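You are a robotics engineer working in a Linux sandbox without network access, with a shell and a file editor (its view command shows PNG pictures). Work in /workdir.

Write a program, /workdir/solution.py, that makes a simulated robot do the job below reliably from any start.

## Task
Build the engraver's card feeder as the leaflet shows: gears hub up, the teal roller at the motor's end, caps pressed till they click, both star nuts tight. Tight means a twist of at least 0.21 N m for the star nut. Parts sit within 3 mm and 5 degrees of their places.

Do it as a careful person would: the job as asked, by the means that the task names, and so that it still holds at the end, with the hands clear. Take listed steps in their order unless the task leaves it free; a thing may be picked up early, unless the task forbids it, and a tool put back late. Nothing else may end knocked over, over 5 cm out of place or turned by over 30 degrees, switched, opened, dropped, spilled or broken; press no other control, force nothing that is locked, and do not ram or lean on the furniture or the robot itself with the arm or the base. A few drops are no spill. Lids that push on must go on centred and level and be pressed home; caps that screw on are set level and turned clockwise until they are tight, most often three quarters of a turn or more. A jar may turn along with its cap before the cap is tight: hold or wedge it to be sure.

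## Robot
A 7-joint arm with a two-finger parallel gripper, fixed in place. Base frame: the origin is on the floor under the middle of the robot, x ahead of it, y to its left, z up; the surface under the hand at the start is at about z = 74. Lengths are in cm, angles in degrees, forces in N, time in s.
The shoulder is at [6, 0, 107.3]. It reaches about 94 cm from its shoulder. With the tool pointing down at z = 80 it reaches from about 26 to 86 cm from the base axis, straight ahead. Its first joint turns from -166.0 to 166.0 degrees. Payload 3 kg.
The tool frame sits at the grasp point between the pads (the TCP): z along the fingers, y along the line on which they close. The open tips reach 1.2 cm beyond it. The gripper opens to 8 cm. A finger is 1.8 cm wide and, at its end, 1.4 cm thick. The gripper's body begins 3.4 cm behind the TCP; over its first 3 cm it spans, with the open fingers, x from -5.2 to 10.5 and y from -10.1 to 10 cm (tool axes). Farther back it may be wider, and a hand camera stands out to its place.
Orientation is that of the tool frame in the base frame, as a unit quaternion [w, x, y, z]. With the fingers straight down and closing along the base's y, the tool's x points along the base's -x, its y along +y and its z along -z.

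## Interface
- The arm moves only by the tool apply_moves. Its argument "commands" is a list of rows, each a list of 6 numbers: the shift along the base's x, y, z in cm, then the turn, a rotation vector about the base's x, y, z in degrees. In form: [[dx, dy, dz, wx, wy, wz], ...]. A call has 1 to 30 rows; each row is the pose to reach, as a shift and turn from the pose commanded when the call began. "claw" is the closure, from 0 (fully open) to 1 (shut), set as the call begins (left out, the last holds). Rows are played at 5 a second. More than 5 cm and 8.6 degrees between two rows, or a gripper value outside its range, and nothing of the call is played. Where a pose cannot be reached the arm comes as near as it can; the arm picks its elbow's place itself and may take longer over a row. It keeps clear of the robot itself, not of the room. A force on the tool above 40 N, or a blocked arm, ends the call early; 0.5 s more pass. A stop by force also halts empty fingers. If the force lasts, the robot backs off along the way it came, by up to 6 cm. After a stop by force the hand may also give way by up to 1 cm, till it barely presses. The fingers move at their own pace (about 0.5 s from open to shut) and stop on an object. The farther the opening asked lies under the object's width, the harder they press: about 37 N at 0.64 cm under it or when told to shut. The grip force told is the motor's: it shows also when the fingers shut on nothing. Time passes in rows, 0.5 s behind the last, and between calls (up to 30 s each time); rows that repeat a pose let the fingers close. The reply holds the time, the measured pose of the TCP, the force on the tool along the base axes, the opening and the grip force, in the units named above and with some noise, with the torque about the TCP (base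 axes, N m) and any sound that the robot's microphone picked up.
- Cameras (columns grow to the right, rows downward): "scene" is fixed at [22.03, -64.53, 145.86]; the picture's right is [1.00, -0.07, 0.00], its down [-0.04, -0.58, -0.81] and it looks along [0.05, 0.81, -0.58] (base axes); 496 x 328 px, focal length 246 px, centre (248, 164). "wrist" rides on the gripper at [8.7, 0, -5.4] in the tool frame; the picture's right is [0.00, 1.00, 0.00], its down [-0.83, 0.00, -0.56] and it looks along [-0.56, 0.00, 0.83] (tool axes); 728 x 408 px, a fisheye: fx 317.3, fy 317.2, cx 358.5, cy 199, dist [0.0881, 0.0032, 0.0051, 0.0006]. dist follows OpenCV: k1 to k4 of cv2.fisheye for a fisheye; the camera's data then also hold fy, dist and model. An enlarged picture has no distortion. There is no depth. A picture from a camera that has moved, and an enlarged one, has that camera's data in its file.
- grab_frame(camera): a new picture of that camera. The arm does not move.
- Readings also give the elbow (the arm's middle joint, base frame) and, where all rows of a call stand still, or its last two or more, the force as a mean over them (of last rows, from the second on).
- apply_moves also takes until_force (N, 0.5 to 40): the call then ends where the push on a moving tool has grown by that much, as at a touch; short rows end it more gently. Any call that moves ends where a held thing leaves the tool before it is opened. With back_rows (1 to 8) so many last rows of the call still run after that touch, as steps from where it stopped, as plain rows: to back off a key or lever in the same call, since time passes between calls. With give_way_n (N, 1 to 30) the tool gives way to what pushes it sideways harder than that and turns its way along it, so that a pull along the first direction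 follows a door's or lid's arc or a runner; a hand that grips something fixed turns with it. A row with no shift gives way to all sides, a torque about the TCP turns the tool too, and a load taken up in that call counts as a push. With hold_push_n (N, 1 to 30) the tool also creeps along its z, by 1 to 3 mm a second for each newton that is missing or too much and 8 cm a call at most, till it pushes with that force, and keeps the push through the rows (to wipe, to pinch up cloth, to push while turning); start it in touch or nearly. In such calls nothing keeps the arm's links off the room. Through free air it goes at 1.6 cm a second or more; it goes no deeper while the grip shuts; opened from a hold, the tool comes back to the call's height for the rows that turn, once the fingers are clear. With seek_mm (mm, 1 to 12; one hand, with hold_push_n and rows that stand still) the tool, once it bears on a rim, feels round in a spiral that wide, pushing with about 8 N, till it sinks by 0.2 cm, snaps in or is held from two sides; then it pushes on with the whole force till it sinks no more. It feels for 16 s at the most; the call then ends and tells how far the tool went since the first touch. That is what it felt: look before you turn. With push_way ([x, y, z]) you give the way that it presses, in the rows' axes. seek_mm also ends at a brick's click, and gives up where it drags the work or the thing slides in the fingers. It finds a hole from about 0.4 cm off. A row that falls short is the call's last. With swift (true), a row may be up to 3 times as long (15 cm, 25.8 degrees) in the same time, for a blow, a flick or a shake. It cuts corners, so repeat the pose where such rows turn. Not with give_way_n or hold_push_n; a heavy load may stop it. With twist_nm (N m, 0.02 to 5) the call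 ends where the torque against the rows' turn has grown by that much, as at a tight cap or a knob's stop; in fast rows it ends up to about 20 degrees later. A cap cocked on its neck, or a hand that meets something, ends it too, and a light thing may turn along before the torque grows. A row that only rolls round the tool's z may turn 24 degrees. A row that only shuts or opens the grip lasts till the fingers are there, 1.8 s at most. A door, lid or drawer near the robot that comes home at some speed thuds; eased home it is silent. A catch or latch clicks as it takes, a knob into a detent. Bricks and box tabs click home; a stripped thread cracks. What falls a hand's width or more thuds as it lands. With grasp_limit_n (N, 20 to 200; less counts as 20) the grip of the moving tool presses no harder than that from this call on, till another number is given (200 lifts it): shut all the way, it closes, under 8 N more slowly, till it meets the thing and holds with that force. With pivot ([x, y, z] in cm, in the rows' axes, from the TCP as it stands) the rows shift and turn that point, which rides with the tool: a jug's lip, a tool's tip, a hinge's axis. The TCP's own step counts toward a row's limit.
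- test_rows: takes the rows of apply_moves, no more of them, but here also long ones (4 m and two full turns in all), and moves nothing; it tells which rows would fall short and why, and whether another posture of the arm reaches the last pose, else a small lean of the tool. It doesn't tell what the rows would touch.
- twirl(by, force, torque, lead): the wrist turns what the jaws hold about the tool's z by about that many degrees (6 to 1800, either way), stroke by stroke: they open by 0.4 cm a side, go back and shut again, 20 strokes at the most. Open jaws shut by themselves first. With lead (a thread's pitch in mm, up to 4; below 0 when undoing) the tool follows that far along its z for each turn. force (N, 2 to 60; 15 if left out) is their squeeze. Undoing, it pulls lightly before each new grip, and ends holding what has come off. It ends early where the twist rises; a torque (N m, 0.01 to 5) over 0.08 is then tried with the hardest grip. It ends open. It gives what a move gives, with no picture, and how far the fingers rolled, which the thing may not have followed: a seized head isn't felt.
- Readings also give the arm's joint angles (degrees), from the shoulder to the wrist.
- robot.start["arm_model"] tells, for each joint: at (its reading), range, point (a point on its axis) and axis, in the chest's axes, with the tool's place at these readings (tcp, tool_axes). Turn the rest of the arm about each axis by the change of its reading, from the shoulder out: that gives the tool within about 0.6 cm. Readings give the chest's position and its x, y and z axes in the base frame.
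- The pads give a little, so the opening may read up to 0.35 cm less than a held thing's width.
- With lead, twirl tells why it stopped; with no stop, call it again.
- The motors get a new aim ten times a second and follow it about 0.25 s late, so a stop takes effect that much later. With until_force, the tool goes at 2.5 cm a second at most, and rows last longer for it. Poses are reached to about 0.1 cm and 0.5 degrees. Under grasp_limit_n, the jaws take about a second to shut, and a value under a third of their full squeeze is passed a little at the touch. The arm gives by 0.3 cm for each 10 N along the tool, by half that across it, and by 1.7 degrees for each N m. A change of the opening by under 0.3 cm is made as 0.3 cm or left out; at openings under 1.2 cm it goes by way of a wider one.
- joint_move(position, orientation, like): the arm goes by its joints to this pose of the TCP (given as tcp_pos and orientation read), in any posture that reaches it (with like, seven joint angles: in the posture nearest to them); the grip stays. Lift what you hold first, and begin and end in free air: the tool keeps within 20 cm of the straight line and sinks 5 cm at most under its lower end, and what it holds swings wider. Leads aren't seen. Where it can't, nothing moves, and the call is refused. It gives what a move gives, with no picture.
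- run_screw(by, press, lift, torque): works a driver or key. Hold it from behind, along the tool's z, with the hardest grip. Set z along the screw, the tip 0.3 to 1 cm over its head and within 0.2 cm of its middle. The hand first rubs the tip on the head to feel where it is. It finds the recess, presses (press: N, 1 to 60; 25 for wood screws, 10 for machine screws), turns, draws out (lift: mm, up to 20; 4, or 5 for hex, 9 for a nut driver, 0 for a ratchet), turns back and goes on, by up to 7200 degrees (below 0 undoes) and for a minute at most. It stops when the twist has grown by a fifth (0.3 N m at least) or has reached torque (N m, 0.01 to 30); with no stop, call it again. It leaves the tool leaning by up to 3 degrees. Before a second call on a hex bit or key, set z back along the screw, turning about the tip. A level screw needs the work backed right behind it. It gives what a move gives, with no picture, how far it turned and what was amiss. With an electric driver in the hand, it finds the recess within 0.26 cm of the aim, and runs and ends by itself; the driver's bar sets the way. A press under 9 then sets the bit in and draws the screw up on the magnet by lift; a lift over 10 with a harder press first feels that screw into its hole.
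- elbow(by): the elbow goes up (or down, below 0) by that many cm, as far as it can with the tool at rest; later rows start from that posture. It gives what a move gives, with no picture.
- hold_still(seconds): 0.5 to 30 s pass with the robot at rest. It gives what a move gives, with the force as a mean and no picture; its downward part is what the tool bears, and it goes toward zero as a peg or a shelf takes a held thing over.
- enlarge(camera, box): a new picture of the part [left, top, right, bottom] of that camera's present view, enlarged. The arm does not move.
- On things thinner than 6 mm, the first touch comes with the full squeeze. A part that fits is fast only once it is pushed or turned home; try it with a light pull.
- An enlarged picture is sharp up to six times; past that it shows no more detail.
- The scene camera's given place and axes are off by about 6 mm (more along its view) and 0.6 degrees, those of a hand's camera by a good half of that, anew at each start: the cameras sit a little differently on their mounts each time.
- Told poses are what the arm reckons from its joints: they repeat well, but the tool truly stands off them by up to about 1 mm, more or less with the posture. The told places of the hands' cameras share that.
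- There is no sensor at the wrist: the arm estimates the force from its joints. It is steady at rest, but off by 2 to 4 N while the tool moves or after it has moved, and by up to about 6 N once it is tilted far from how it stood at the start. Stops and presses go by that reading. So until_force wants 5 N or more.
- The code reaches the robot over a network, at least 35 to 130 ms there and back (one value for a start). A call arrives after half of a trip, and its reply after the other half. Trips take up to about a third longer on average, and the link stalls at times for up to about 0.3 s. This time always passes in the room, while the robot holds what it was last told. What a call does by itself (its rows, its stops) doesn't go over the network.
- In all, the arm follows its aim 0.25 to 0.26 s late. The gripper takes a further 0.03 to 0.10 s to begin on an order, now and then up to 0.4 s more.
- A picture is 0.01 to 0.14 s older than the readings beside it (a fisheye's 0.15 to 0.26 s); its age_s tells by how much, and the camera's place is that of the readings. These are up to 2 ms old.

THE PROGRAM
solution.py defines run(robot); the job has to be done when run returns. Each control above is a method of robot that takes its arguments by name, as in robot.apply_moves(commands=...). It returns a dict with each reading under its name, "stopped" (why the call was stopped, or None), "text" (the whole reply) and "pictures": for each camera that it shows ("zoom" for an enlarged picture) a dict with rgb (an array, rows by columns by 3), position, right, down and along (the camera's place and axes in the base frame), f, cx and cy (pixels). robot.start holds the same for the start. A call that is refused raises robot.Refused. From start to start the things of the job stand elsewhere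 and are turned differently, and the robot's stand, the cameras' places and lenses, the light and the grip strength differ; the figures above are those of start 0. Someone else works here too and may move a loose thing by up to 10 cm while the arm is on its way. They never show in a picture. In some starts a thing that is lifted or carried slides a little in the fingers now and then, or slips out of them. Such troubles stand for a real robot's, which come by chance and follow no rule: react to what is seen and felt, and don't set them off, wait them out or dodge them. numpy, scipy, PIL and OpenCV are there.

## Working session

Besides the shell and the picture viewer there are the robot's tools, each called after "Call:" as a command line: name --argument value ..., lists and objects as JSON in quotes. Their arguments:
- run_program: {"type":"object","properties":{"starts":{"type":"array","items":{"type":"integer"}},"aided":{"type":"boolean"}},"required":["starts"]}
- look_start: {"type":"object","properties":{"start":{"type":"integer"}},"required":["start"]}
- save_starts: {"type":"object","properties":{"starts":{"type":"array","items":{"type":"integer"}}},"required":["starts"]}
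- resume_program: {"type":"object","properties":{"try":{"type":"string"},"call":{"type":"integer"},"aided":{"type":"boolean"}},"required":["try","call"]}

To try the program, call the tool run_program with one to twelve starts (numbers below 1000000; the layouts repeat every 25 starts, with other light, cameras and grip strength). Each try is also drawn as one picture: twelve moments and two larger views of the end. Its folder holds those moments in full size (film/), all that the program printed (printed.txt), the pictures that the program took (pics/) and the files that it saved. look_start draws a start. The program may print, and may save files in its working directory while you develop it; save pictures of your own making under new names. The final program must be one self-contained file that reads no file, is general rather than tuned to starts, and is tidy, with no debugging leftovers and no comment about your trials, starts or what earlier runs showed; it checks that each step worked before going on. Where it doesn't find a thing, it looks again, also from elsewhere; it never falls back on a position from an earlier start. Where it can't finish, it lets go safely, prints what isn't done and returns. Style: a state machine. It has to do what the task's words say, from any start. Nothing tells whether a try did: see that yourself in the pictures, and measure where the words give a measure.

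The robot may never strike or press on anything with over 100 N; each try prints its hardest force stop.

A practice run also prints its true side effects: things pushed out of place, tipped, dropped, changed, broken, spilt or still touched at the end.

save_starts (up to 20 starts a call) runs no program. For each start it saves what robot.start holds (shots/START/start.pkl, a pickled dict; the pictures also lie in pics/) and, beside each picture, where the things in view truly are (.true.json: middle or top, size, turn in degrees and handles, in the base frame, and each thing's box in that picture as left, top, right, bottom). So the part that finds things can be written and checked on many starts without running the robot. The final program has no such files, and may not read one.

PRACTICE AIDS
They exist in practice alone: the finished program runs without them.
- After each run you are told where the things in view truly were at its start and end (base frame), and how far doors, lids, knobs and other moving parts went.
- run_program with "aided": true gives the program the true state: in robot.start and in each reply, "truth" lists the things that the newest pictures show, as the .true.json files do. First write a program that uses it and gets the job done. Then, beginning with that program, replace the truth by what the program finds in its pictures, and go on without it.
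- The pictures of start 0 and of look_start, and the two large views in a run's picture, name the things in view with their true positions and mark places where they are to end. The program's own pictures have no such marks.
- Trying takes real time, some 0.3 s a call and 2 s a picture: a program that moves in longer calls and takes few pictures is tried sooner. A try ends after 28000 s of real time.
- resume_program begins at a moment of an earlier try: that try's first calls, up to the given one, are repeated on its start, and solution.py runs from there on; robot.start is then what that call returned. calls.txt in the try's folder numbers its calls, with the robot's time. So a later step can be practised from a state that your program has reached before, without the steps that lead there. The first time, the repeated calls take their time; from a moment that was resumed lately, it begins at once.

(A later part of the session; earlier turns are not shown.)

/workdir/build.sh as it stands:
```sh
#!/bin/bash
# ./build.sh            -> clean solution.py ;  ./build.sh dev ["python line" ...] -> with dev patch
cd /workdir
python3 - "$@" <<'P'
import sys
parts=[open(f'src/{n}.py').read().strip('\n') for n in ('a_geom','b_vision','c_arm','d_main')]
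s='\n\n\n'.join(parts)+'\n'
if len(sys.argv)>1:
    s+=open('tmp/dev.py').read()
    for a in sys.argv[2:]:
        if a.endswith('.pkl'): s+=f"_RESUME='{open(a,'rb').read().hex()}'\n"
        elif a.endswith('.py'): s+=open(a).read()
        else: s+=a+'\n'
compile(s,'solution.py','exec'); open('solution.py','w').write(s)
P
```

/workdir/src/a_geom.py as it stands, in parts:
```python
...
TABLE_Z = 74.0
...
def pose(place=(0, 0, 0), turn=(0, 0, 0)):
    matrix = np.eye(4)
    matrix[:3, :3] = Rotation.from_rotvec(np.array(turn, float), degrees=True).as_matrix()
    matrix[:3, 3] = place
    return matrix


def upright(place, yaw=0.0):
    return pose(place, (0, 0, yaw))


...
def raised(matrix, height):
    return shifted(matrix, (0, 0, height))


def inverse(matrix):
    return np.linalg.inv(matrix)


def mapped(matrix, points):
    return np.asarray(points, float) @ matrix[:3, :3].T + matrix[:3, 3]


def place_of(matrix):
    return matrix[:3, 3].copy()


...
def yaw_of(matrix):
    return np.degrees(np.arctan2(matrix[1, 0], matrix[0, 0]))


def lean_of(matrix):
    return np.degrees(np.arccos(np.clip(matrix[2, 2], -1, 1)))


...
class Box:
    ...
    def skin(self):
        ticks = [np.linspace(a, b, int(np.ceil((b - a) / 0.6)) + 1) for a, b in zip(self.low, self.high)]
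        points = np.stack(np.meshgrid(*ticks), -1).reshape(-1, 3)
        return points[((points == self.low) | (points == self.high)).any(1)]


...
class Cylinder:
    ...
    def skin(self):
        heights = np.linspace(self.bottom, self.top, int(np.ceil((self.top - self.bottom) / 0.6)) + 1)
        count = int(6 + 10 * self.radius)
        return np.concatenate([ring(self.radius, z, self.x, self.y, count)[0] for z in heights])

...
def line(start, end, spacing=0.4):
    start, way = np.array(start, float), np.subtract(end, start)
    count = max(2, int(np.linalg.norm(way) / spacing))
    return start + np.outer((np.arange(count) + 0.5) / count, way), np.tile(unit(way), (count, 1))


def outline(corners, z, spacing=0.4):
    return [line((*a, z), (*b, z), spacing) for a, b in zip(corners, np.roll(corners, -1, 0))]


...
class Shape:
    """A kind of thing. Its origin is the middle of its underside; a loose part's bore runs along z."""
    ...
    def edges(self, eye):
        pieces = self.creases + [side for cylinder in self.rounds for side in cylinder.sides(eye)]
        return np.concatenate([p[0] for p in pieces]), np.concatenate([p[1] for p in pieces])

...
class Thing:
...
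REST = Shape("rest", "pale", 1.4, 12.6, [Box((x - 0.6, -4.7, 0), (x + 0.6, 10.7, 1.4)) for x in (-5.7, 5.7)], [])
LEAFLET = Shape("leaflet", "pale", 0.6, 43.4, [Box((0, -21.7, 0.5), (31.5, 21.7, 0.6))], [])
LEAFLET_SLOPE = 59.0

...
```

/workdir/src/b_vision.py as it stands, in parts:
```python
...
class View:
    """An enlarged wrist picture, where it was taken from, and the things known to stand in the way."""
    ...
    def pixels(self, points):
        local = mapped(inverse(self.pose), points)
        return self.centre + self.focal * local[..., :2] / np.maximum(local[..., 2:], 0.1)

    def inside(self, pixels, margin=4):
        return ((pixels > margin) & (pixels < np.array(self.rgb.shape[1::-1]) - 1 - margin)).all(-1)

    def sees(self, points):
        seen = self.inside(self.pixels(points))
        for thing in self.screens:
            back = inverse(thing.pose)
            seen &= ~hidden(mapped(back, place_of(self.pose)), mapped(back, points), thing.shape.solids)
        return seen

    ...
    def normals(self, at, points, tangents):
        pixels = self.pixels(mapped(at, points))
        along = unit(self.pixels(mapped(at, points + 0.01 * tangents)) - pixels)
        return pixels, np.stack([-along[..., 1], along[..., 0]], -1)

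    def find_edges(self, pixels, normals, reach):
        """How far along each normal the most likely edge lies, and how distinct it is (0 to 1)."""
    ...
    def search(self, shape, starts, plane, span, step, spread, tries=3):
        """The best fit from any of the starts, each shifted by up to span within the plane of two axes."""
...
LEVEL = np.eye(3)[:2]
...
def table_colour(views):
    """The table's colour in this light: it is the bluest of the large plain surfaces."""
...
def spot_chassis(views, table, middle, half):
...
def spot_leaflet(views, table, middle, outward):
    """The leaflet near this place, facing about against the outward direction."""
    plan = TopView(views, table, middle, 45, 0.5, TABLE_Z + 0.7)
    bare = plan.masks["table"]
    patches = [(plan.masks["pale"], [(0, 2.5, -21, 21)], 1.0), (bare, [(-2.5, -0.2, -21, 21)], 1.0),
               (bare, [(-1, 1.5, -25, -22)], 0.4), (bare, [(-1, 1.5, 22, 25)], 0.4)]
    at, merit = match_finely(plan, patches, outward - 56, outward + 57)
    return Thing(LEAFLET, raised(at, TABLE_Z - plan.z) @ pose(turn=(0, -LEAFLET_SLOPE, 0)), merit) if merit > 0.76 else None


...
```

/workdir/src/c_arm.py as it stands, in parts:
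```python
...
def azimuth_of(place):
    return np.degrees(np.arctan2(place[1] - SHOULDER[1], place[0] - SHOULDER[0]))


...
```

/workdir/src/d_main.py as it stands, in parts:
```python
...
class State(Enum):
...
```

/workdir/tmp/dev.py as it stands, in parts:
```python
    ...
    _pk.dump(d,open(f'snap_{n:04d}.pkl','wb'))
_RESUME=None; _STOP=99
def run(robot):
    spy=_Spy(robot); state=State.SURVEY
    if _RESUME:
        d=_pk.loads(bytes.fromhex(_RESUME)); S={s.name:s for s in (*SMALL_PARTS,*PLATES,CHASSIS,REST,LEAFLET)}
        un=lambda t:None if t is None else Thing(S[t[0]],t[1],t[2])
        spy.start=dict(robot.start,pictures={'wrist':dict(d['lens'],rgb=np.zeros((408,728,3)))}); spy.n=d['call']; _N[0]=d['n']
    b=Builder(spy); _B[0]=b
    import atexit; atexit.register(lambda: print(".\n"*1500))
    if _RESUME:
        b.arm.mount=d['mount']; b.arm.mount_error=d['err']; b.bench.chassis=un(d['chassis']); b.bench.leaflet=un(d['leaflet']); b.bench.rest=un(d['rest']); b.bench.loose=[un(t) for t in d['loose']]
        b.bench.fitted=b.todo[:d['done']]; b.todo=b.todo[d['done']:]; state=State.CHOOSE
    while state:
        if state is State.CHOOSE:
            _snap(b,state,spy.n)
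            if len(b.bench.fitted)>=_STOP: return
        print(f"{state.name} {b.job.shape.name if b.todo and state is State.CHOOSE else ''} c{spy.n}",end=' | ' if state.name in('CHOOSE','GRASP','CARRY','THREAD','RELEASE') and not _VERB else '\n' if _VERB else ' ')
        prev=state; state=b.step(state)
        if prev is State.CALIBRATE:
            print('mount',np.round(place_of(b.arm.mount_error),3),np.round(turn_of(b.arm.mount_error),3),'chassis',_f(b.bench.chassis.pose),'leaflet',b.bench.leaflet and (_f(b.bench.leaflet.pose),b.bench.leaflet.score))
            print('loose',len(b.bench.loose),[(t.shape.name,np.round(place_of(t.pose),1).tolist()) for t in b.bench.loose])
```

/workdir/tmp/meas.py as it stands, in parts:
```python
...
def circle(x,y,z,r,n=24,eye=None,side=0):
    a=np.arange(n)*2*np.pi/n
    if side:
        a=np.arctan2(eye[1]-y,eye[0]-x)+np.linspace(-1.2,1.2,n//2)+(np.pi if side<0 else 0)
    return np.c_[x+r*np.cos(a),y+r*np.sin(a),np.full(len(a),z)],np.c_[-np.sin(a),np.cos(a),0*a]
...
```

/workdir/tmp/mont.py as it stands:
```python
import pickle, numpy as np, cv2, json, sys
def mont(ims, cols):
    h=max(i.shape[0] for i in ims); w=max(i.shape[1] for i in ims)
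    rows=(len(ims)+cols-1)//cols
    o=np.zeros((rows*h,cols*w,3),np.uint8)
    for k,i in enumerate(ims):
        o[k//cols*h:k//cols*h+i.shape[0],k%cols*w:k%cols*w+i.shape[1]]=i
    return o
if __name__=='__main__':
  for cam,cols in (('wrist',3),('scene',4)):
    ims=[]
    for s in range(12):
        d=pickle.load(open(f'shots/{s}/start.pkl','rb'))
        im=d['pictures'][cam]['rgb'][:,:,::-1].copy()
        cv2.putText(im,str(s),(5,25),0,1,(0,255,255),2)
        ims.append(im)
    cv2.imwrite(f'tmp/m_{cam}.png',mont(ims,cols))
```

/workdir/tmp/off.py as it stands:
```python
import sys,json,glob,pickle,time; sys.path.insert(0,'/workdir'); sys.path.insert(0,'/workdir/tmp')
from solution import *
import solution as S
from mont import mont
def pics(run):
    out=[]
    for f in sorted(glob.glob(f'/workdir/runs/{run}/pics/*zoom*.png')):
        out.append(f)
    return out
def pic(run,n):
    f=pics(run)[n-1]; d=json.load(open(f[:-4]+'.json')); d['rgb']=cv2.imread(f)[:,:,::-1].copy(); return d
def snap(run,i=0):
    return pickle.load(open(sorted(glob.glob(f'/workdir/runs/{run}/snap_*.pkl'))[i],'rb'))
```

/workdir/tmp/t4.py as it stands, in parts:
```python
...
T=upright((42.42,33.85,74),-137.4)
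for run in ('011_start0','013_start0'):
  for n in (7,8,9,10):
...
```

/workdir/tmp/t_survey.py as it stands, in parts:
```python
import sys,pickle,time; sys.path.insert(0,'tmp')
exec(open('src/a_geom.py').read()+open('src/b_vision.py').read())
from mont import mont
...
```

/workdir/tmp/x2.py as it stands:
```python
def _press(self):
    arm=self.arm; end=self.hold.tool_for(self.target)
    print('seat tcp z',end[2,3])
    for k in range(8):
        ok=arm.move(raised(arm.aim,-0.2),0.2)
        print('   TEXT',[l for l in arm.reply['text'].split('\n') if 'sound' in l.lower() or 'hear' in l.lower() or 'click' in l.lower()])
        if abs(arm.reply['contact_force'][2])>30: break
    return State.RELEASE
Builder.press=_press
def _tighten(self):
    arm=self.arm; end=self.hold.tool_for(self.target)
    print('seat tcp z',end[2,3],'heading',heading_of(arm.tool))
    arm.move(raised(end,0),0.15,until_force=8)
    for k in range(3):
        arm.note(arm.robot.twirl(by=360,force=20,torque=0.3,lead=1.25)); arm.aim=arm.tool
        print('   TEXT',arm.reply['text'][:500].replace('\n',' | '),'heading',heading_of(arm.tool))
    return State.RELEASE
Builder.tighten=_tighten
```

View /workdir/tmp/a.png

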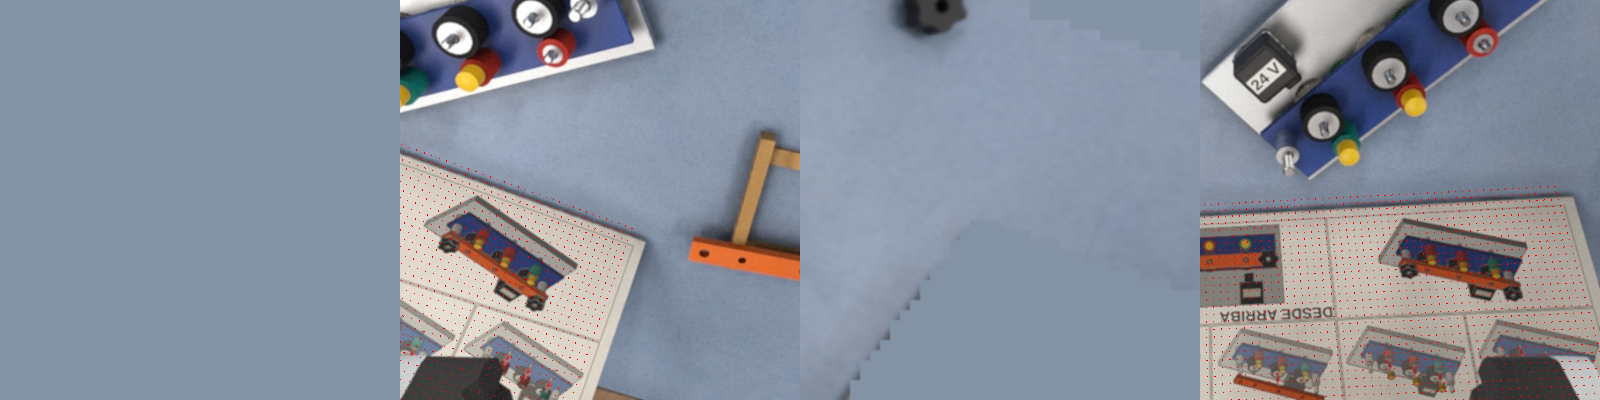

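```bash
cd /workdir; cat tmp/t5.py; ls runs/015_start3 | head -50; ls runs/015_start3/film; python3 -c "
import json
d=json.load(open('shots/3/pics/000_scene.true.json')) if __import__('os').path.exists('shots/3/pics/000_scene.true.json') else None
print(json.dumps(d)[:3500])"; ls shots/3 shots/3/pics
```

```text
from off import *
d=snap('015_start3',-1); lf=Thing(LEAFLET,d['leaflet'][1]); ch=Thing(CHASSIS,d['chassis'][1])
print(len(pics('015_start3')))
vs=[View(pic('015_start3',n-66),d['err'],[lf,ch]) for n in range(75,81)]
table=table_colour(vs); ims=[]
for v in vs[2:4]:
    plan=TopView([v],table,(78,25),12,0.15,75.2)
    sp=plan.spots('yellow',.7); print(sp,[ (t.score,v.sees(t.skin()).mean(),mapped(inverse(lf.pose),place_of(t.pose))) for t in (fit_standing(v,CAP,s) for s in sp)])
    im=v.rgb[:,:,::-1].copy()
    for p in v.pixels(lf.skin()): cv2.circle(im,(int(p[0]),int(p[1])),0,(0,0,255))
    ims+= [cv2.resize(plan.rgb[:,:,::-1],(400,400)), im[328:,(0 if v is vs[2] else 328):][:,:400]]
cv2.imwrite('a.png',mont(ims,4))
calls.txt
film
film.png
ov_067_plate.jpg
ov_067_small.jpg
ov_068_fit.jpg
ov_069_held.jpg
ov_070_fit.jpg
ov_071_plate.jpg
ov_071_small.jpg
ov_072_fit.jpg
ov_073_held.jpg
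ov_074_fit.jpg
ov_075_small.jpg
ov_076_small.jpg
ov_077_small.jpg
ov_078_small.jpg
ov_079_small.jpg
ov_080_small.jpg
ov_081_small.jpg
ov_082_small.jpg
ov_083_small.jpg
ov_084_small.jpg
ov_085_small.jpg
ov_086_small.jpg
ov_087_small.jpg
ov_088_small.jpg
ov_089_small.jpg
ov_090_small.jpg
ov_091_small.jpg
ov_092_small.jpg
ov_093_small.jpg
ov_094_small.jpg
ov_095_small.jpg
ov_096_small.jpg
ov_097_small.jpg
ov_098_small.jpg
ov_099_small.jpg
ov_100_small.jpg
ov_101_small.jpg
ov_102_small.jpg
ov_103_small.jpg
ov_104_small.jpg
ov_105_small.jpg
ov_106_small.jpg
ov_107_small.jpg
ov_108_small.jpg
ov_109_small.jpg
ov_110_small.jpg
pics
00_0s.png
01_23s.png
02_78s.png
03_100s.png
04_141s.png
05_181s.png
06_250s.png
07_312s.png
08_435s.png
09_537s.png
10_699s.png
11_756s.png
{"time_s": 0.0, "things": [{"name": "feeder chassis", "centre": [48.4, 39.1, 78.1], "size": [22.0, 12.5, 8.1], "yaw": 168.0, "tilt": 0, "foot_top_z": [74.0, 82.1], "box": [124, 225, 171, 256]}, {"name": "feeder deck", "centre": [33.2, 65.2, 75.7], "size": [20.4, 5.5, 0.6], "yaw": -41.0, "tilt": 0, "foot_top_z": [75.4, 76.0], "box": [94, 223, 132, 230]}, {"name": "bearing bar", "centre": [38.3, 71.1, 75.8], "size": [20.4, 2.2, 0.8], "yaw": -41.0, "tilt": 0, "foot_top_z": [75.4, 76.2], "box": [106, 217, 138, 221]}, {"name": "drive gear", "centre": [32.9, 50.7, 74.6], "size": [3.1, 3.1, 1.3], "yaw": -29.0, "tilt": 0, "foot_top_z": [74.0, 75.3]}, {"name": "drive roller", "centre": [42.9, 15.6, 75.1], "size": [2.9, 2.9, 2.2], "yaw": 150.0, "tilt": 0, "foot_top_z": [74.0, 76.2], "box": [141, 270, 149, 279]}, {"name": "cleaning roller", "centre": [69.1, 23.0, 75.1], "size": [2.0, 2.0, 2.2], "yaw": -74.0, "tilt": 0, "foot_top_z": [74.0, 76.2]}, {"name": "drive gear", "centre": [26.1, 47.1, 74.6], "size": [3.1, 3.1, 1.3],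 "yaw": -43.0, "tilt": 0, "foot_top_z": [74.0, 75.3], "box": [95, 247, 103, 253]}, {"name": "drive roller", "centre": [62.6, 13.0, 75.1], "size": [2.9, 2.9, 2.2], "yaw": -137.0, "tilt": 0, "foot_top_z": [74.0, 76.2], "box": [188, 254, 195, 262]}, {"name": "pinch roller", "centre": [56.9, 7.5, 75.1], "size": [2.0, 2.0, 2.2], "yaw": -128.0, "tilt": 0, "foot_top_z": [74.0, 76.2], "box": [181, 268, 186, 275]}, {"name": "drive gear", "centre": [15.0, 63.3, 74.6], "size": [3.1, 3.1, 1.3], "yaw": 8.0, "tilt": 0, "foot_top_z": [74.0, 75.3], "box": [70, 239, 78, 245]}, {"name": "drive roller", "centre": [64.7, 5.5, 75.1], "size": [2.9, 2.9, 2.2], "yaw": -39.0, "tilt": 0, "foot_top_z": [74.0, 76.2], "box": [198, 262, 205, 270]}, {"name": "pinch roller", "centre": [57.6, 24.5, 75.1], "size": [2.0, 2.0, 2.2], "yaw": -49.0, "tilt": 0, "foot_top_z": [74.0, 76.2]}, {"name": "idler gear", "centre": [28.3, 55.4, 74.6], "size": [2.3, 2.3, 1.3], "yaw": 61.0, "tilt": 0, "foot_top_z": [74.0, 75.3]}, {"name": "spacer sleeve", "centre": [30.8, 35.5, 75.2], "size": [1.6, 1.6, 2.4], "yaw": 53.0, "tilt": 0, "foot_top_z": [74.0, 76.4]}, {"name": "idler gear", "centre": [20.1, 45.1, 74.6], "size": [2.3, 2.3, 1.3], "yaw": 178.0, "tilt": 0, "foot_top_z": [74.0, 75.3]}, {"name": "spacer sleeve", "centre": [71.2, 8.0, 75.2], "size": [1.6, 1.6, 2.4], "yaw": 176.0, "tilt": 0, "foot_top_z": [74.0, 76.4]}]}
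shots/3:
pics
start.pkl

shots/3/pics:
000_scene.json
000_scene.png
000_scene.true.json
000_wrist.json
000_wrist.png
000_wrist.true.json
```

```bash
cd /workdir/tmp; cat > t6.py <<'E'
from off import *
d=snap('014_start3',0); lf=Thing(LEAFLET,d['leaflet'][1])
vs=[View(pic('014_start3',n),d['err']) for n in range(1,11)]
ims=[]
for v in vs:
    if v.sees(lf.skin()).mean()<0.1: continue
    im=v.rgb[:,:,::-1].copy()
    pts=np.concatenate([p[0] for p in outline([(0,-21.7),(31.5,-21.7),(31.5,21.7),(0,21.7)],0.6)])
    for p in v.pixels(mapped(lf.pose,pts)): cv2.circle(im,(int(p[0]),int(p[1])),1,(0,0,255))
    ims.append(cv2.resize(im,None,fx=.6,fy=.6,interpolation=cv2.INTER_AREA))
cv2.imwrite('a.png',mont(ims,4))
E
python3 t6.py
```

```text
(no output)
```

View /workdir/tmp/a.png

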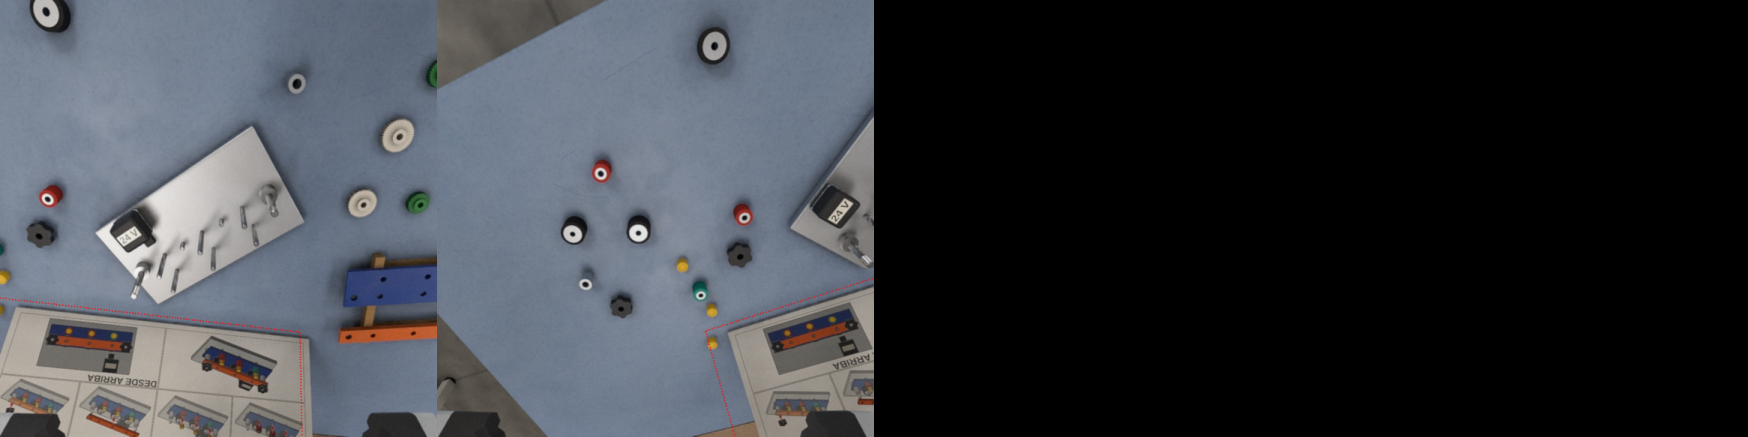

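```bash
cd /workdir/tmp; cat > t6.py <<'E'
from off import *
d=snap('014_start3',0); lf=Thing(LEAFLET,d['leaflet'][1])
vs=[View(pic('014_start3',n),d['err']) for n in range(1,11)]
vs=[v for v in vs if v.sees(lf.skin()).mean()>0.1]
at=lf.pose
def model(x):
    p=upright((x[0],x[1],x[2]),x[3])@pose(turn=(0,-x[4],0)); w=x[5]
    pcs=[line((0,-w,0),(0,w,0)),line((0,-w,0),(14,-w,0)),line((0,w,0),(14,w,0))]
    return p,np.concatenate([a[0] for a in pcs]),np.concatenate([a[1] for a in pcs])
c=mapped(at,(1,1.8,0.6)); x=np.array([c[0],c[1],74.5,yaw_of(at),59,21.0])
for win in (12,8,6,4,3,3):
    obs=[]
    for v in vs:
        p,pts,tan=model(x); px,nm=v.normals(p,pts,tan); ok=v.inside(px,15)&(px[:,1]<670)
        off,w=v.find_edges(px,nm,win); obs.append((v,ok,px+off[:,None]*nm,nm,w))
    def res(x):
        p,pts,tan=model(x); pts=pts[:len(obs[0][1])] if len(pts)>=len(obs[0][1]) else np.r_[pts,pts[-1:].repeat(len(obs[0][1])-len(pts),0)]
        return np.concatenate([(((v.pixels(mapped(p,pts))-t)*nm).sum(1)*w)[ok] for v,ok,t,nm,w in obs])
    def model(x,n=(100,35)):
        p=upright((x[0],x[1],x[2]),x[3])@pose(turn=(0,-x[4],0)); w=x[5]
        s=np.linspace(-1,1,100)[:,None]; t=np.linspace(0,14,35)[:,None]
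        pts=np.r_[s*[0,w,0],t*[1,0,0]+[0,-w,0],t*[1,0,0]+[0,w,0]]; tan=np.r_[np.tile([0,1,0],(100,1)),np.tile([1,0,0],(70,1))]
        return p,pts,tan
    if win<12:
        r=least_squares(res,x,loss='soft_l1',f_scale=.5); x=r.x; print(win,np.round(x,2),np.median(np.abs(r.fun)))
ims=[]
for v in vs:
    im=v.rgb[:,:,::-1].copy(); p,pts,_=model(x)
    for q in v.pixels(mapped(p,pts)): cv2.circle(im,(int(q[0]),int(q[1])),0,(0,0,255))
    ims.append(im[428:])
cv2.imwrite('a.png',mont(ims,2)); print(np.round(mapped(inverse(at),x[:3]),2))
E
python3 t6.py
```

```text
8 [65.7  49.74 68.37 36.63 60.38 22.51] 0.1316898200041997
6 [65.77 49.83 68.23 36.67 59.91 22.55] 0.06385388589083799
4 [65.73 49.78 68.31 36.67 60.   22.53] 0.06608978134313113
3 [65.74 49.79 68.28 36.66 60.2  22.53] 0.07848119530426026
3 [65.78 49.82 68.23 36.67 60.25 22.55] 0.07387566893530972
[-2.22  3.32 -7.51]
```

View /workdir/tmp/a.png

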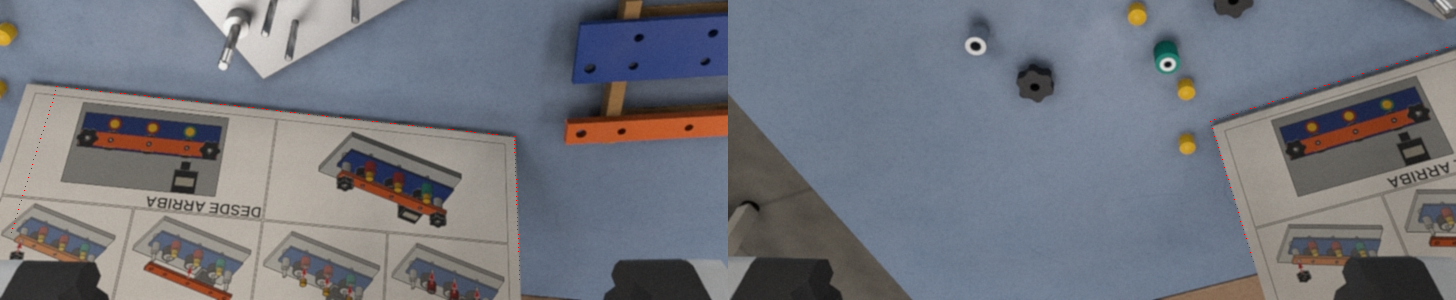

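```bash
cd /workdir/tmp; cat > t6.py <<'E'
from off import *
d=snap('014_start3',0); lf=Thing(LEAFLET,d['leaflet'][1])
vs=[View(pic('014_start3',n),d['err']) for n in range(1,11)]
vs=[v for v in vs if v.sees(lf.skin()).mean()>0.1]
at=lf.pose
def model(x):
    p=upright((x[0],x[1],x[2]),x[3])@pose(turn=(0,-x[4],0)); w=x[5]
    s=np.linspace(-1,1,100)[:,None]; t=np.linspace(0,14,35)[:,None]
    pts=np.r_[s*[0,w,0],t*[1,0,0]+[0,-w,0],t*[1,0,0]+[0,w,0]]; tan=np.r_[np.tile([0,1,0],(100,1)),np.tile([1,0,0],(70,1))]
    return p,pts,tan
c=mapped(at,(1,1.8,0.6)); x=np.array([c[0],c[1],74.5,36.6,60,21.0])
for it,win in enumerate((25,15,8,6,4,3,3)):
    obs=[]
    for v in vs:
        p,pts,tan=model(x); px,nm=v.normals(p,pts,tan); ok=v.inside(px,15)&(px[:,1]<670)
        off,w=v.find_edges(px,nm,win); obs.append((v,ok,px+off[:,None]*nm,nm,w))
    def res(x):
        p,pts,tan=model(x)
        return np.concatenate([(((v.pixels(mapped(p,pts))-t)*nm).sum(1)*w)[ok] for v,ok,t,nm,w in obs]+[np.array([x[2]-74.5,x[4]-60])*(300 if it<4 else .1)])
    r=least_squares(res,x,loss='soft_l1',f_scale=.5); x=r.x; print(win,np.round(x,2),np.median(np.abs(r.fun)))
ims=[]
for v in vs:
    im=v.rgb[:,:,::-1].copy(); p,pts,_=model(x)
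    for q in v.pixels(mapped(p,pts)): cv2.circle(im,(int(q[0]),int(q[1])),0,(0,0,255))
    ims.append(im[428:])
cv2.imwrite('a.png',mont(ims,2)); print(np.round(mapped(inverse(at),x[:3]),2))
E
python3 t6.py; grep -h -o '"name": "[^"]*"' ../shots/*/pics/*.true.json | sort | uniq -c
```

```text
25 [62.58 46.08 74.5  36.86 60.   21.  ] 0.3531515749797489
15 [62.58 46.09 74.5  36.9  60.   21.  ] 0.4131778758814232
8 [62.58 46.09 74.5  36.9  60.   21.  ] 0.41787146545191667
6 [62.58 46.09 74.5  36.9  60.   21.  ] 0.43217262216512076
4 [62.62 46.14 74.42 36.89 59.71 21.03] 0.35671834183774614
3 [62.62 46.13 74.42 36.89 59.66 21.03] 0.36567808348336994
3 [62.62 46.14 74.42 36.89 59.7  21.03] 0.358384507123472
[ 0.65  2.24 -0.27]
     50 "name": "bearing bar"
     50 "name": "cleaning roller"
    150 "name": "drive gear"
    150 "name": "drive roller"
     50 "name": "feeder chassis"
     50 "name": "feeder deck"
     94 "name": "idler gear"
    100 "name": "pinch roller"
     12 "name": "shaft cap"
     94 "name": "spacer sleeve"
```

```bash
cd /workdir; python3 - <<'E'
import re
p='src/a_geom.py'; s=open(p).read()
s=s.replace('''LEAFLET = Shape("leaflet", "pale", 0.6, 43.4, [Box((0, -21.7, 0.5), (31.5, 21.7, 0.6))], [])
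LEAFLET_SLOPE = 59.0''','''LEAFLET = Shape("leaflet", "pale", 0.1, 42.0, [Box((0, -21, -0.1), (30, 21, 0))],
                outline([(0, -21), (29.7, -21), (29.7, 21), (0, 21)], 0, 0.6), period=360)
LEAFLET_STANCE = pose((0.3, 0, 0.42), (0, -60, 0))    # against a level frame on the table under its lower edge''')
open(p,'w').write(s)
p='src/b_vision.py'; s=open(p).read()
s=s.replace('''    return Thing(LEAFLET, raised(at, TABLE_Z - plan.z) @ pose(turn=(0, -LEAFLET_SLOPE, 0)), merit) if merit > 0.76 else None
''','''    if merit < 0.76:
        return None
    starts = [raised(at, TABLE_Z - plan.z) @ upright((0, 0, 0), turn) @ LEAFLET_STANCE for turn in (0, -1, 1, -2, 2, -3, 3)]
    view = max(views, key=lambda v: len(v.edges(LEAFLET, starts[0])[0]))
    fit = view.search(LEAFLET, starts, LEVEL, 3.6, 0.3, (0.3, 1, 0.3, 1, 1, 1))
    return fit if fit.score > 0.5 else Thing(LEAFLET, starts[0], 0.0)
''')
open(p,'w').write(s)
p='tmp/dev.py'; s=open(p).read()
s=s.replace("state=State.CHOOSE\n    while","state=State.CHOOSE\n        state=_HOOK(b) or state\n    while").replace("_RESUME=None;","_HOOK=lambda b:None; _RESUME=None;")
open(p,'w').write(s)
E
./build.sh; cd tmp; cat > t6.py <<'E'
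from off import *
ims=[]
sets=[]
d=snap('014_start3',0); sets.append([View(pic('014_start3',n)) for n in range(1,7)])
for r in ('011_start0','013_start0'): sets.append([View(pic(r,n)) for n in range(1,7)])
for s in (2,8,9,12,14,22): sets.append([View(p) for az,p,tr in pickle.load(open(f'../runs/010_start{s}/views.pkl','rb'))])
for vs in sets:
    table=table_colour(vs); ch=spot_chassis(vs,table,(35,15),75); m=place_of(ch.pose)
    t=time.time(); lf=spot_leaflet(vs,table,m,azimuth_of(m)); print(np.round(place_of(lf.pose),2),round(yaw_of(lf.pose),1),round(lean_of(lf.pose),1),round(lf.score,2),round(time.time()-t,1), np.round(mapped(inverse(upright(place_of(lf.pose),yaw_of(lf.pose))),m),1))
    v=max(vs,key=lambda v:len(v.edges(LEAFLET,lf.pose)[0]))
    im=v.rgb[:,:,::-1].copy()
    for q in v.pixels(mapped(lf.pose,v.edges(LEAFLET,lf.pose)[0])): cv2.circle(im,(int(q[0]),int(q[1])),2,(0,0,255),-1)
    ims.append(cv2.resize(im[328:],None,fx=.7,fy=.7,interpolation=cv2.INTER_AREA))
cv2.imwrite('a.png',mont(ims,3))
E
python3 t6.py
```

```text
[62.49 45.78 74.54] 37.2 60.1 1.0 1.1 [-15.2   3.   -0.5]
[62.43 48.91 74.35] 40.8 60.1 1.0 1.4 [-24.1   1.8  -0.3]
[62.44 48.93 74.34] 40.8 60.1 1.0 0.9 [-23.8   2.1  -0.3]
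[69.5  39.31 74.42] 35.2 60.0 1.0 0.9 [-24.    0.7  -0.4]
[65.29 58.14 74.29] 55.6 60.0 0.74 0.8 [-14.   13.2  -0.3]
[74.89 12.68 74.42] 8.9 59.9 1.0 0.7 [-14.4  -5.5  -0.4]
[ 78.79 -15.57  74.42] -15.2 59.8 1.0 1.2 [-14.2  -2.2  -0.4]
[38.07 63.98 74.39] 57.0 60.0 1.0 0.7 [-23.   -4.1  -0.4]
[51.9  48.78 74.42] 110.1 60.0 0.0 1.5 [10.1 13.8 -0.4]
```

View /workdir/tmp/a.png

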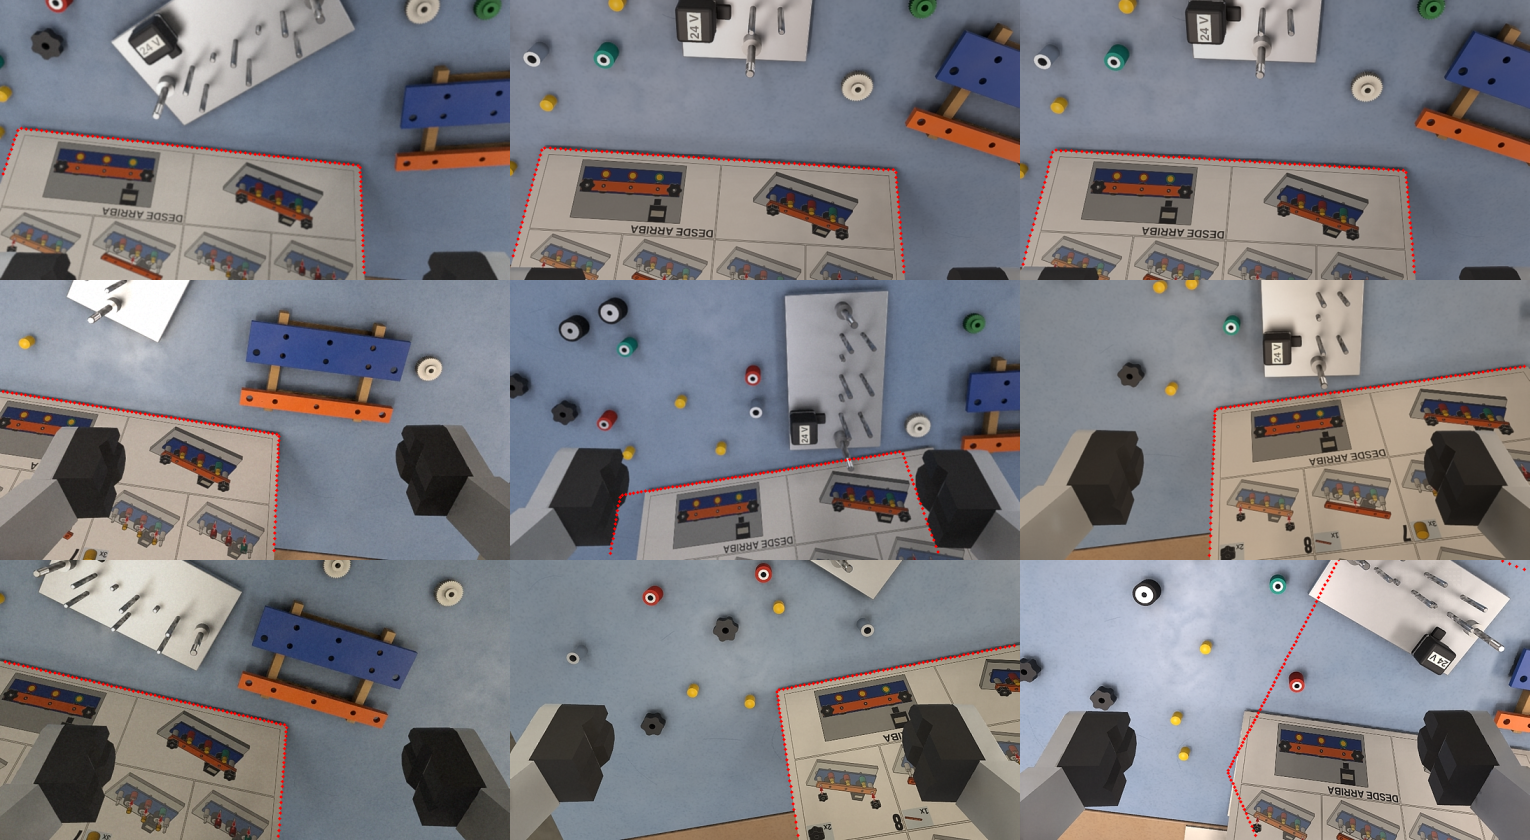

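```bash
cd /workdir; python3 - <<'E'
p='src/b_vision.py'; s=open(p).read()
s=s.replace('''    starts = [raised(at, TABLE_Z - plan.z) @ upright((0, 0, 0), turn) @ LEAFLET_STANCE for turn in (0, -1, 1, -2, 2, -3, 3)]
''','''    starts = [raised(at, TABLE_Z - plan.z) @ upright((0, aside, 0), turn) @ LEAFLET_STANCE
              for aside in (0, -6, 6) for turn in (0, -1, 1, -2, 2)]
''').replace('''LEVEL, 3.6, 0.3, (0.3, 1, 0.3, 1, 1, 1))
    return fit if fit.score > 0.5 else Thing(LEAFLET, starts[0], 0.0)''','''LEVEL, 3.3, 0.3, (0.3, 1, 0.3, 1, 1, 1), tries=6)
    return fit if fit.score > 0.6 else None''').replace("outward - 56, outward + 57","outward - 40, outward + 41").replace("if merit < 0.76:","if merit < 0.7:")
open(p,'w').write(s)
E
./build.sh; cd tmp; python3 t6.py; cd ..
cat > tmp/x3.py <<'E'
def _HOOK(b):
    b.bench.leaflet=Thing(LEAFLET,upright((62.62,46.14,74.42),36.9)@pose(turn=(0,-60,0)))
E
./build.sh dev "_VERB=True" runs/015_start3/snap_0365.pkl tmp/x2.py tmp/x3.py; ls runs/015_start3/*.pkl; sed -n 360,368p runs/015_start3/calls.txt | cut -c1-150
```

```text
[62.49 45.78 74.54] 37.2 60.1 1.0 1.0 [-15.2   3.   -0.5]
[62.43 48.91 74.35] 40.8 60.1 1.0 0.9 [-24.1   1.8  -0.3]
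[62.44 48.93 74.34] 40.8 60.1 1.0 0.7 [-23.8   2.1  -0.3]
[69.5  39.31 74.42] 35.2 60.0 1.0 1.2 [-24.    0.7  -0.4]
[57.73 62.96 74.63] 56.1 61.0 0.82 1.4 [-13.7   4.3  -0.6]
[74.89 12.68 74.42] 8.9 59.9 1.0 1.0 [-14.4  -5.5  -0.4]
[ 78.79 -15.57  74.42] -15.2 59.8 1.0 1.4 [-14.2  -2.2  -0.4]
[38.07 63.98 74.39] 57.0 60.0 1.0 1.4 [-23.   -4.1  -0.4]
runs/015_start3/snap_0311.pkl
runs/015_start3/snap_0338.pkl
runs/015_start3/snap_0365.pkl
runs/015_start3/snap_0384.pkl
runs/015_start3/snap_0403.pkl
runs/015_start3/snap_0422.pkl
runs/015_start3/snap_0441.pkl
runs/015_start3/snap_0460.pkl
runs/015_start3/snap_0479.pkl
360 545.2 s apply_moves
361 547.1 s apply_moves
362 548.1 s apply_moves
363 549.3 s apply_moves
364 550.4 s hold_still
365 550.5 s enlarge
366 553.2 s apply_moves
367 556.1 s apply_moves
368 557.3 s hold_stillTraceback (most recent call last):
  File "/workdir/tmp/t6.py", line 9, in <module>
    t=time.time(); lf=spot_leaflet(vs,table,m,azimuth_of(m)); print(np.round(place_of(lf.pose),2),round(yaw_of(lf.pose),1),round(lean_of(lf.pose),1),round(lf.score,2),round(time.time()-t,1), np.round(mapped(inverse(upright(place_of(lf.pose),yaw_of(lf.pose))),m),1))
                                                                                      ^^^^^^^
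AttributeError: 'NoneType' object has no attribute 'pose'
```

Call:
resume_program --try "015_start3" --call 365

```text
start 3: the program ran to its end; ended at 884 s after 114 calls; force stops 0; side effects: none; picture: runs/016_start3/film.png
truly, at the start (base frame, cm): feeder chassis middle [48.4, 39.1, 78.1], turned 168.0 degrees; feeder deck middle [33.2, 65.2, 75.7], turned -41.0 degrees; bearing bar middle [38.3, 71.1, 75.8], turned -41.0 degrees; drive gear middle [32.9, 50.7, 74.6], turned -29.0 degrees; drive roller middle [42.9, 15.6, 75.1], turned 150.0 degrees; cleaning roller middle [69.1, 23.0, 75.1], turned -74.0 degrees; drive gear middle [26.1, 47.1, 74.6], turned -43.0 degrees; drive roller middle [62.6, 13.0, 75.1], turned -137.0 degrees; pinch roller middle [56.9, 7.5, 75.1], turned -128.0 degrees; drive gear middle [15.0, 63.3, 74.6], turned 8.0 degrees; drive roller middle [64.7, 5.5, 75.1], turned -39.0 degrees; pinch roller middle [57.6, 24.5, 75.1], turned -49.0 degrees; idler gear middle [28.3, 55.4, 74.6], turned 61.0 degrees; spacer sleeve middle [30.8, 35.5, 75.2], turned 53.0 degrees; idler gear middle [20.1, 45.1, 74.6], turned 178.0 degrees; spacer sleeve middle [71.2, 8.0, 75.2], turned 176.0 degrees
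truly, at the end (base frame, cm): feeder chassis middle [48.4, 39.1, 78.1], turned 168.0 degrees; feeder deck middle [48.7, 41.0, 77.2], turned 168.0 degrees; bearing bar middle [48.6, 39.7, 80.3], turned -12.0 degrees; drive gear middle [54.0, 38.6, 76.0], turned 10.0 degrees; drive roller middle [54.0, 38.5, 78.6], turned -133.0 degrees; cleaning roller middle [54.5, 41.1, 78.6], turned -31.0 degrees; drive gear middle [48.5, 39.8, 76.0], turned -31.0 degrees; drive roller middle [48.5, 39.7, 78.6], turned -84.0 degrees; pinch roller middle [43.6, 43.5, 78.6], turned -76.0 degrees; drive gear middle [43.1, 41.0, 76.0], turned 26.0 degrees; drive roller middle [43.1, 41.0, 78.6], turned 48.0 degrees; pinch roller middle [49.1, 42.3, 78.6], turned -16.0 degrees; idler gear middle [45.8, 40.4, 76.0], turned 91.0 degrees; spacer sleeve middle [39.7, 41.7, 78.7], turned -71.0 degrees; shaft cap middle [54.5, 41.1, 80.5], turned 57.0 degrees; shaft cap middle [43.6, 43.5, 80.6], turned -165.0 degrees

.
.
.
.
.
.
.
.
.
.
.
.
.
.
.
.
.
.
.
.
.
.
.
.
.
.
.
.
.
.
.
.
.
.
.
.
.
.
.
.
.
.
.
.
.
.
.
.
.
.
.
.
.
.
.
.
.
.
.
.
.
.
.
.
.
.
.
.
.
.
.
.
.
.
.
.
.
.
.
.
.
.
.
.
.
.
.
.
.
.
.
.
.
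.
.
.
.
.
.
.
.
.
.
.
.
.
.
.
.
.
.
.
.
.
.
.
.
.
.
.
.
.
.
.
.
.
.
.
.
.
.
.
.
.
.
.
.
.
.
.
.
.
.
.
.
.
.
.
.
.
.
.
.
.
.
.
.
.
.
.
.
.
.
.
.
.
.
.
.
.
.
.
.
.
.
.
.
.
.
.
.
.
.
.
.
.
.
.
.
.
.
.
.
.
.
.
.
.
.
.
.
.
.
.
.
.
.
.
.
.
.
.
.
.
.
.
.
.
.
.
.
.
.
.
.
.
.
.
.
.
.
.
.
.
.
.
.
.
.
.
.
.
.
.
.
.
.
.
.
.
.
.
.
.
.
.
.
.
.
.
.
.
.
.
.
.
.
.
.
.
.
.
.
.
.
.
.
.
.
.
.
.
.
.
.
.
.
.
.
.
.
.
.
.
.
.
.
.
.
.
.
.
.
.
.
.
.
.
.
.
.
.
.
.
.
.
.
.
.
.
.
.
.
.
.
.
.
.
.
.
.
.
.
.
.
.
.
.
.
.
.
.
.
.
.
.
.
.
.
.
.
.
.
.
.
.
.
.
.
.
.
.
.
.
.
.
.
.
.
.
.
.
.
.
.
.
.
.
.
.
.
.
.
.
.
.
.
.
.
.
.
.
.
.
.
.
.
.
.
.
.
.
.
.
.
.
.
.
.
.
.
.
.
.
.
.
.
.
.
.
.
.
.
.
.
.
.
.
.
.
.
.
.
.
.
.
.
.
.
.
.
.
.
.
.
.
.
.
.
.
.
.
.
.
.
.
.
.
.
.
.
.
.
.
.
.
.
.
.
.
.
.
.
.
.
.
.
.
.
.
.
.
.
.
.
.
.
.
.
.
.
.
.
.
.
.
.
.
.
.
.
.
.
.
.
.
.
.
.
.
.
.
.
.
.
.
.
.
.
.
.
.
.
.
.
.
.
.
.
.
.
.
.
.
.
.
.
.
.
.
.
.
.
.
.
.
.
.
.
.
.
.
.
.
.
.
.
.
.
.
.
.
.
.
.
.
.
.
.
.
.
.
.
.
.
.
.
.
.
.
.
.
.
.
.
.
.
.
.
.
.
.
.
.
.
.
.
.
.
.
.
.
.
.
.
.
.
.
.
.
.
.
.
.
.
.
.
.
.
.
.
.
.
.
.
.
.
.
.
.
.
.
.
.
.
.
.
.
.
.
.
.
.
.
.
.
.
.
.
.
.
.
.
.
.
.
.
.
.
.
.
.
.
.
.
.
.
.
.
.
.
.
.
.
.
.
.
.
.
.
.
.
.
.
.
.
.
.
.
.
.
.
.
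.
.
.
.
.
.
.
.
.
.
.
.
.
.
.
.
.
.
.
.
.
.
.
.
.
.
.
.
.
.
.
.
.
.
.
.
.
.
.
.
.
.
.
.
.
.
.
.
.
.
.
.
.
.
.
.
.
.
.
.
.
.
.
.
.
.
.
.
.
.
.
.
.
.
.
.
.
.
.
.
.
.
.
.
.
.
.
.
.
.
.
.
.
.
.
.
.
.
.
.
.
.
.
.
.
.
.
.
.
.
.
.
.
.
.
.
.
.
.
.
.
.
.
.
.
.
.
.
.
.
.
.
.
.
.
.
.
.
.
.
.
.
.
.
.
.
.
.
.
.
.
.
.
.
.
.
.
.
.
.
.
.
.
.
.
.
.
.
.
.
.
.
.
.
.
.
.
.
.
.
.
.
.
.
.
.
.
.
.
.
.
.
.
.
.
.
.
.
.
.
.
.
.
.
.
.
.
.
.
.
.
.
.
.
.
.
.
.
.
.
.
.
.
.
.
.
.
.
.
.
.
.
.
.
.
.
.
.
.
.
.
.
.
.
.
.
.
.
.
.
.
.
.
.
.
.
.
.
.
.
.
.
.
.
.
.
.
.
.
.
.
.
.
.
.
.
.
.
.
.
.
.
.
.
.
.
.
.
.
.
.
.
.
.
.
.
.
.
.
.
.
.
.
.
.
.
.
.
.
.
.
.
.
.
.
.
.
.
.
.
.
.
.
.
.
.
.
.
.
.
.
.
.
.
.
.
.
.
.
.
.
.
.
.
.
.
.
.
.
.
.
.
.
.
.
.
.
.
.
.
.
.
.
.
.
.
.
.
.
.
.
.
.
.
.
.
.
.
.
.
.
.
.
.
.
.
.
.
.
.
.
.
.
.
.
.
.
.
.
.
.
.
.
.
.
.
.
.
.
.
.
.
.
.
.
.
.
.
.
.
.
.
.
.
.
.
.
.
.
.
.
.
.
.
.
.
.
.
.
.
.
.
.
.
.
.
.
.
.
.
.
.
.
.
.
.
.
.
.
.
.
.
.
.
.
.
.
.
.
.
.
.
.
.
.
.
.
.
.
.
.
.
.
.
.
.
.
.
.
.
.
.
.
.
.
.
.
.
.
.
.
.
.
.
.
.
.
.
.
.
.
.
.
.
.
.
.
.
.
.
.
.
.
.
.
.
.
.
.
.
.
.
.
.
.
.
.
.
.
.
.
.
.
.
.
.
.
.
.
.
.
.
.
.
.
.
```

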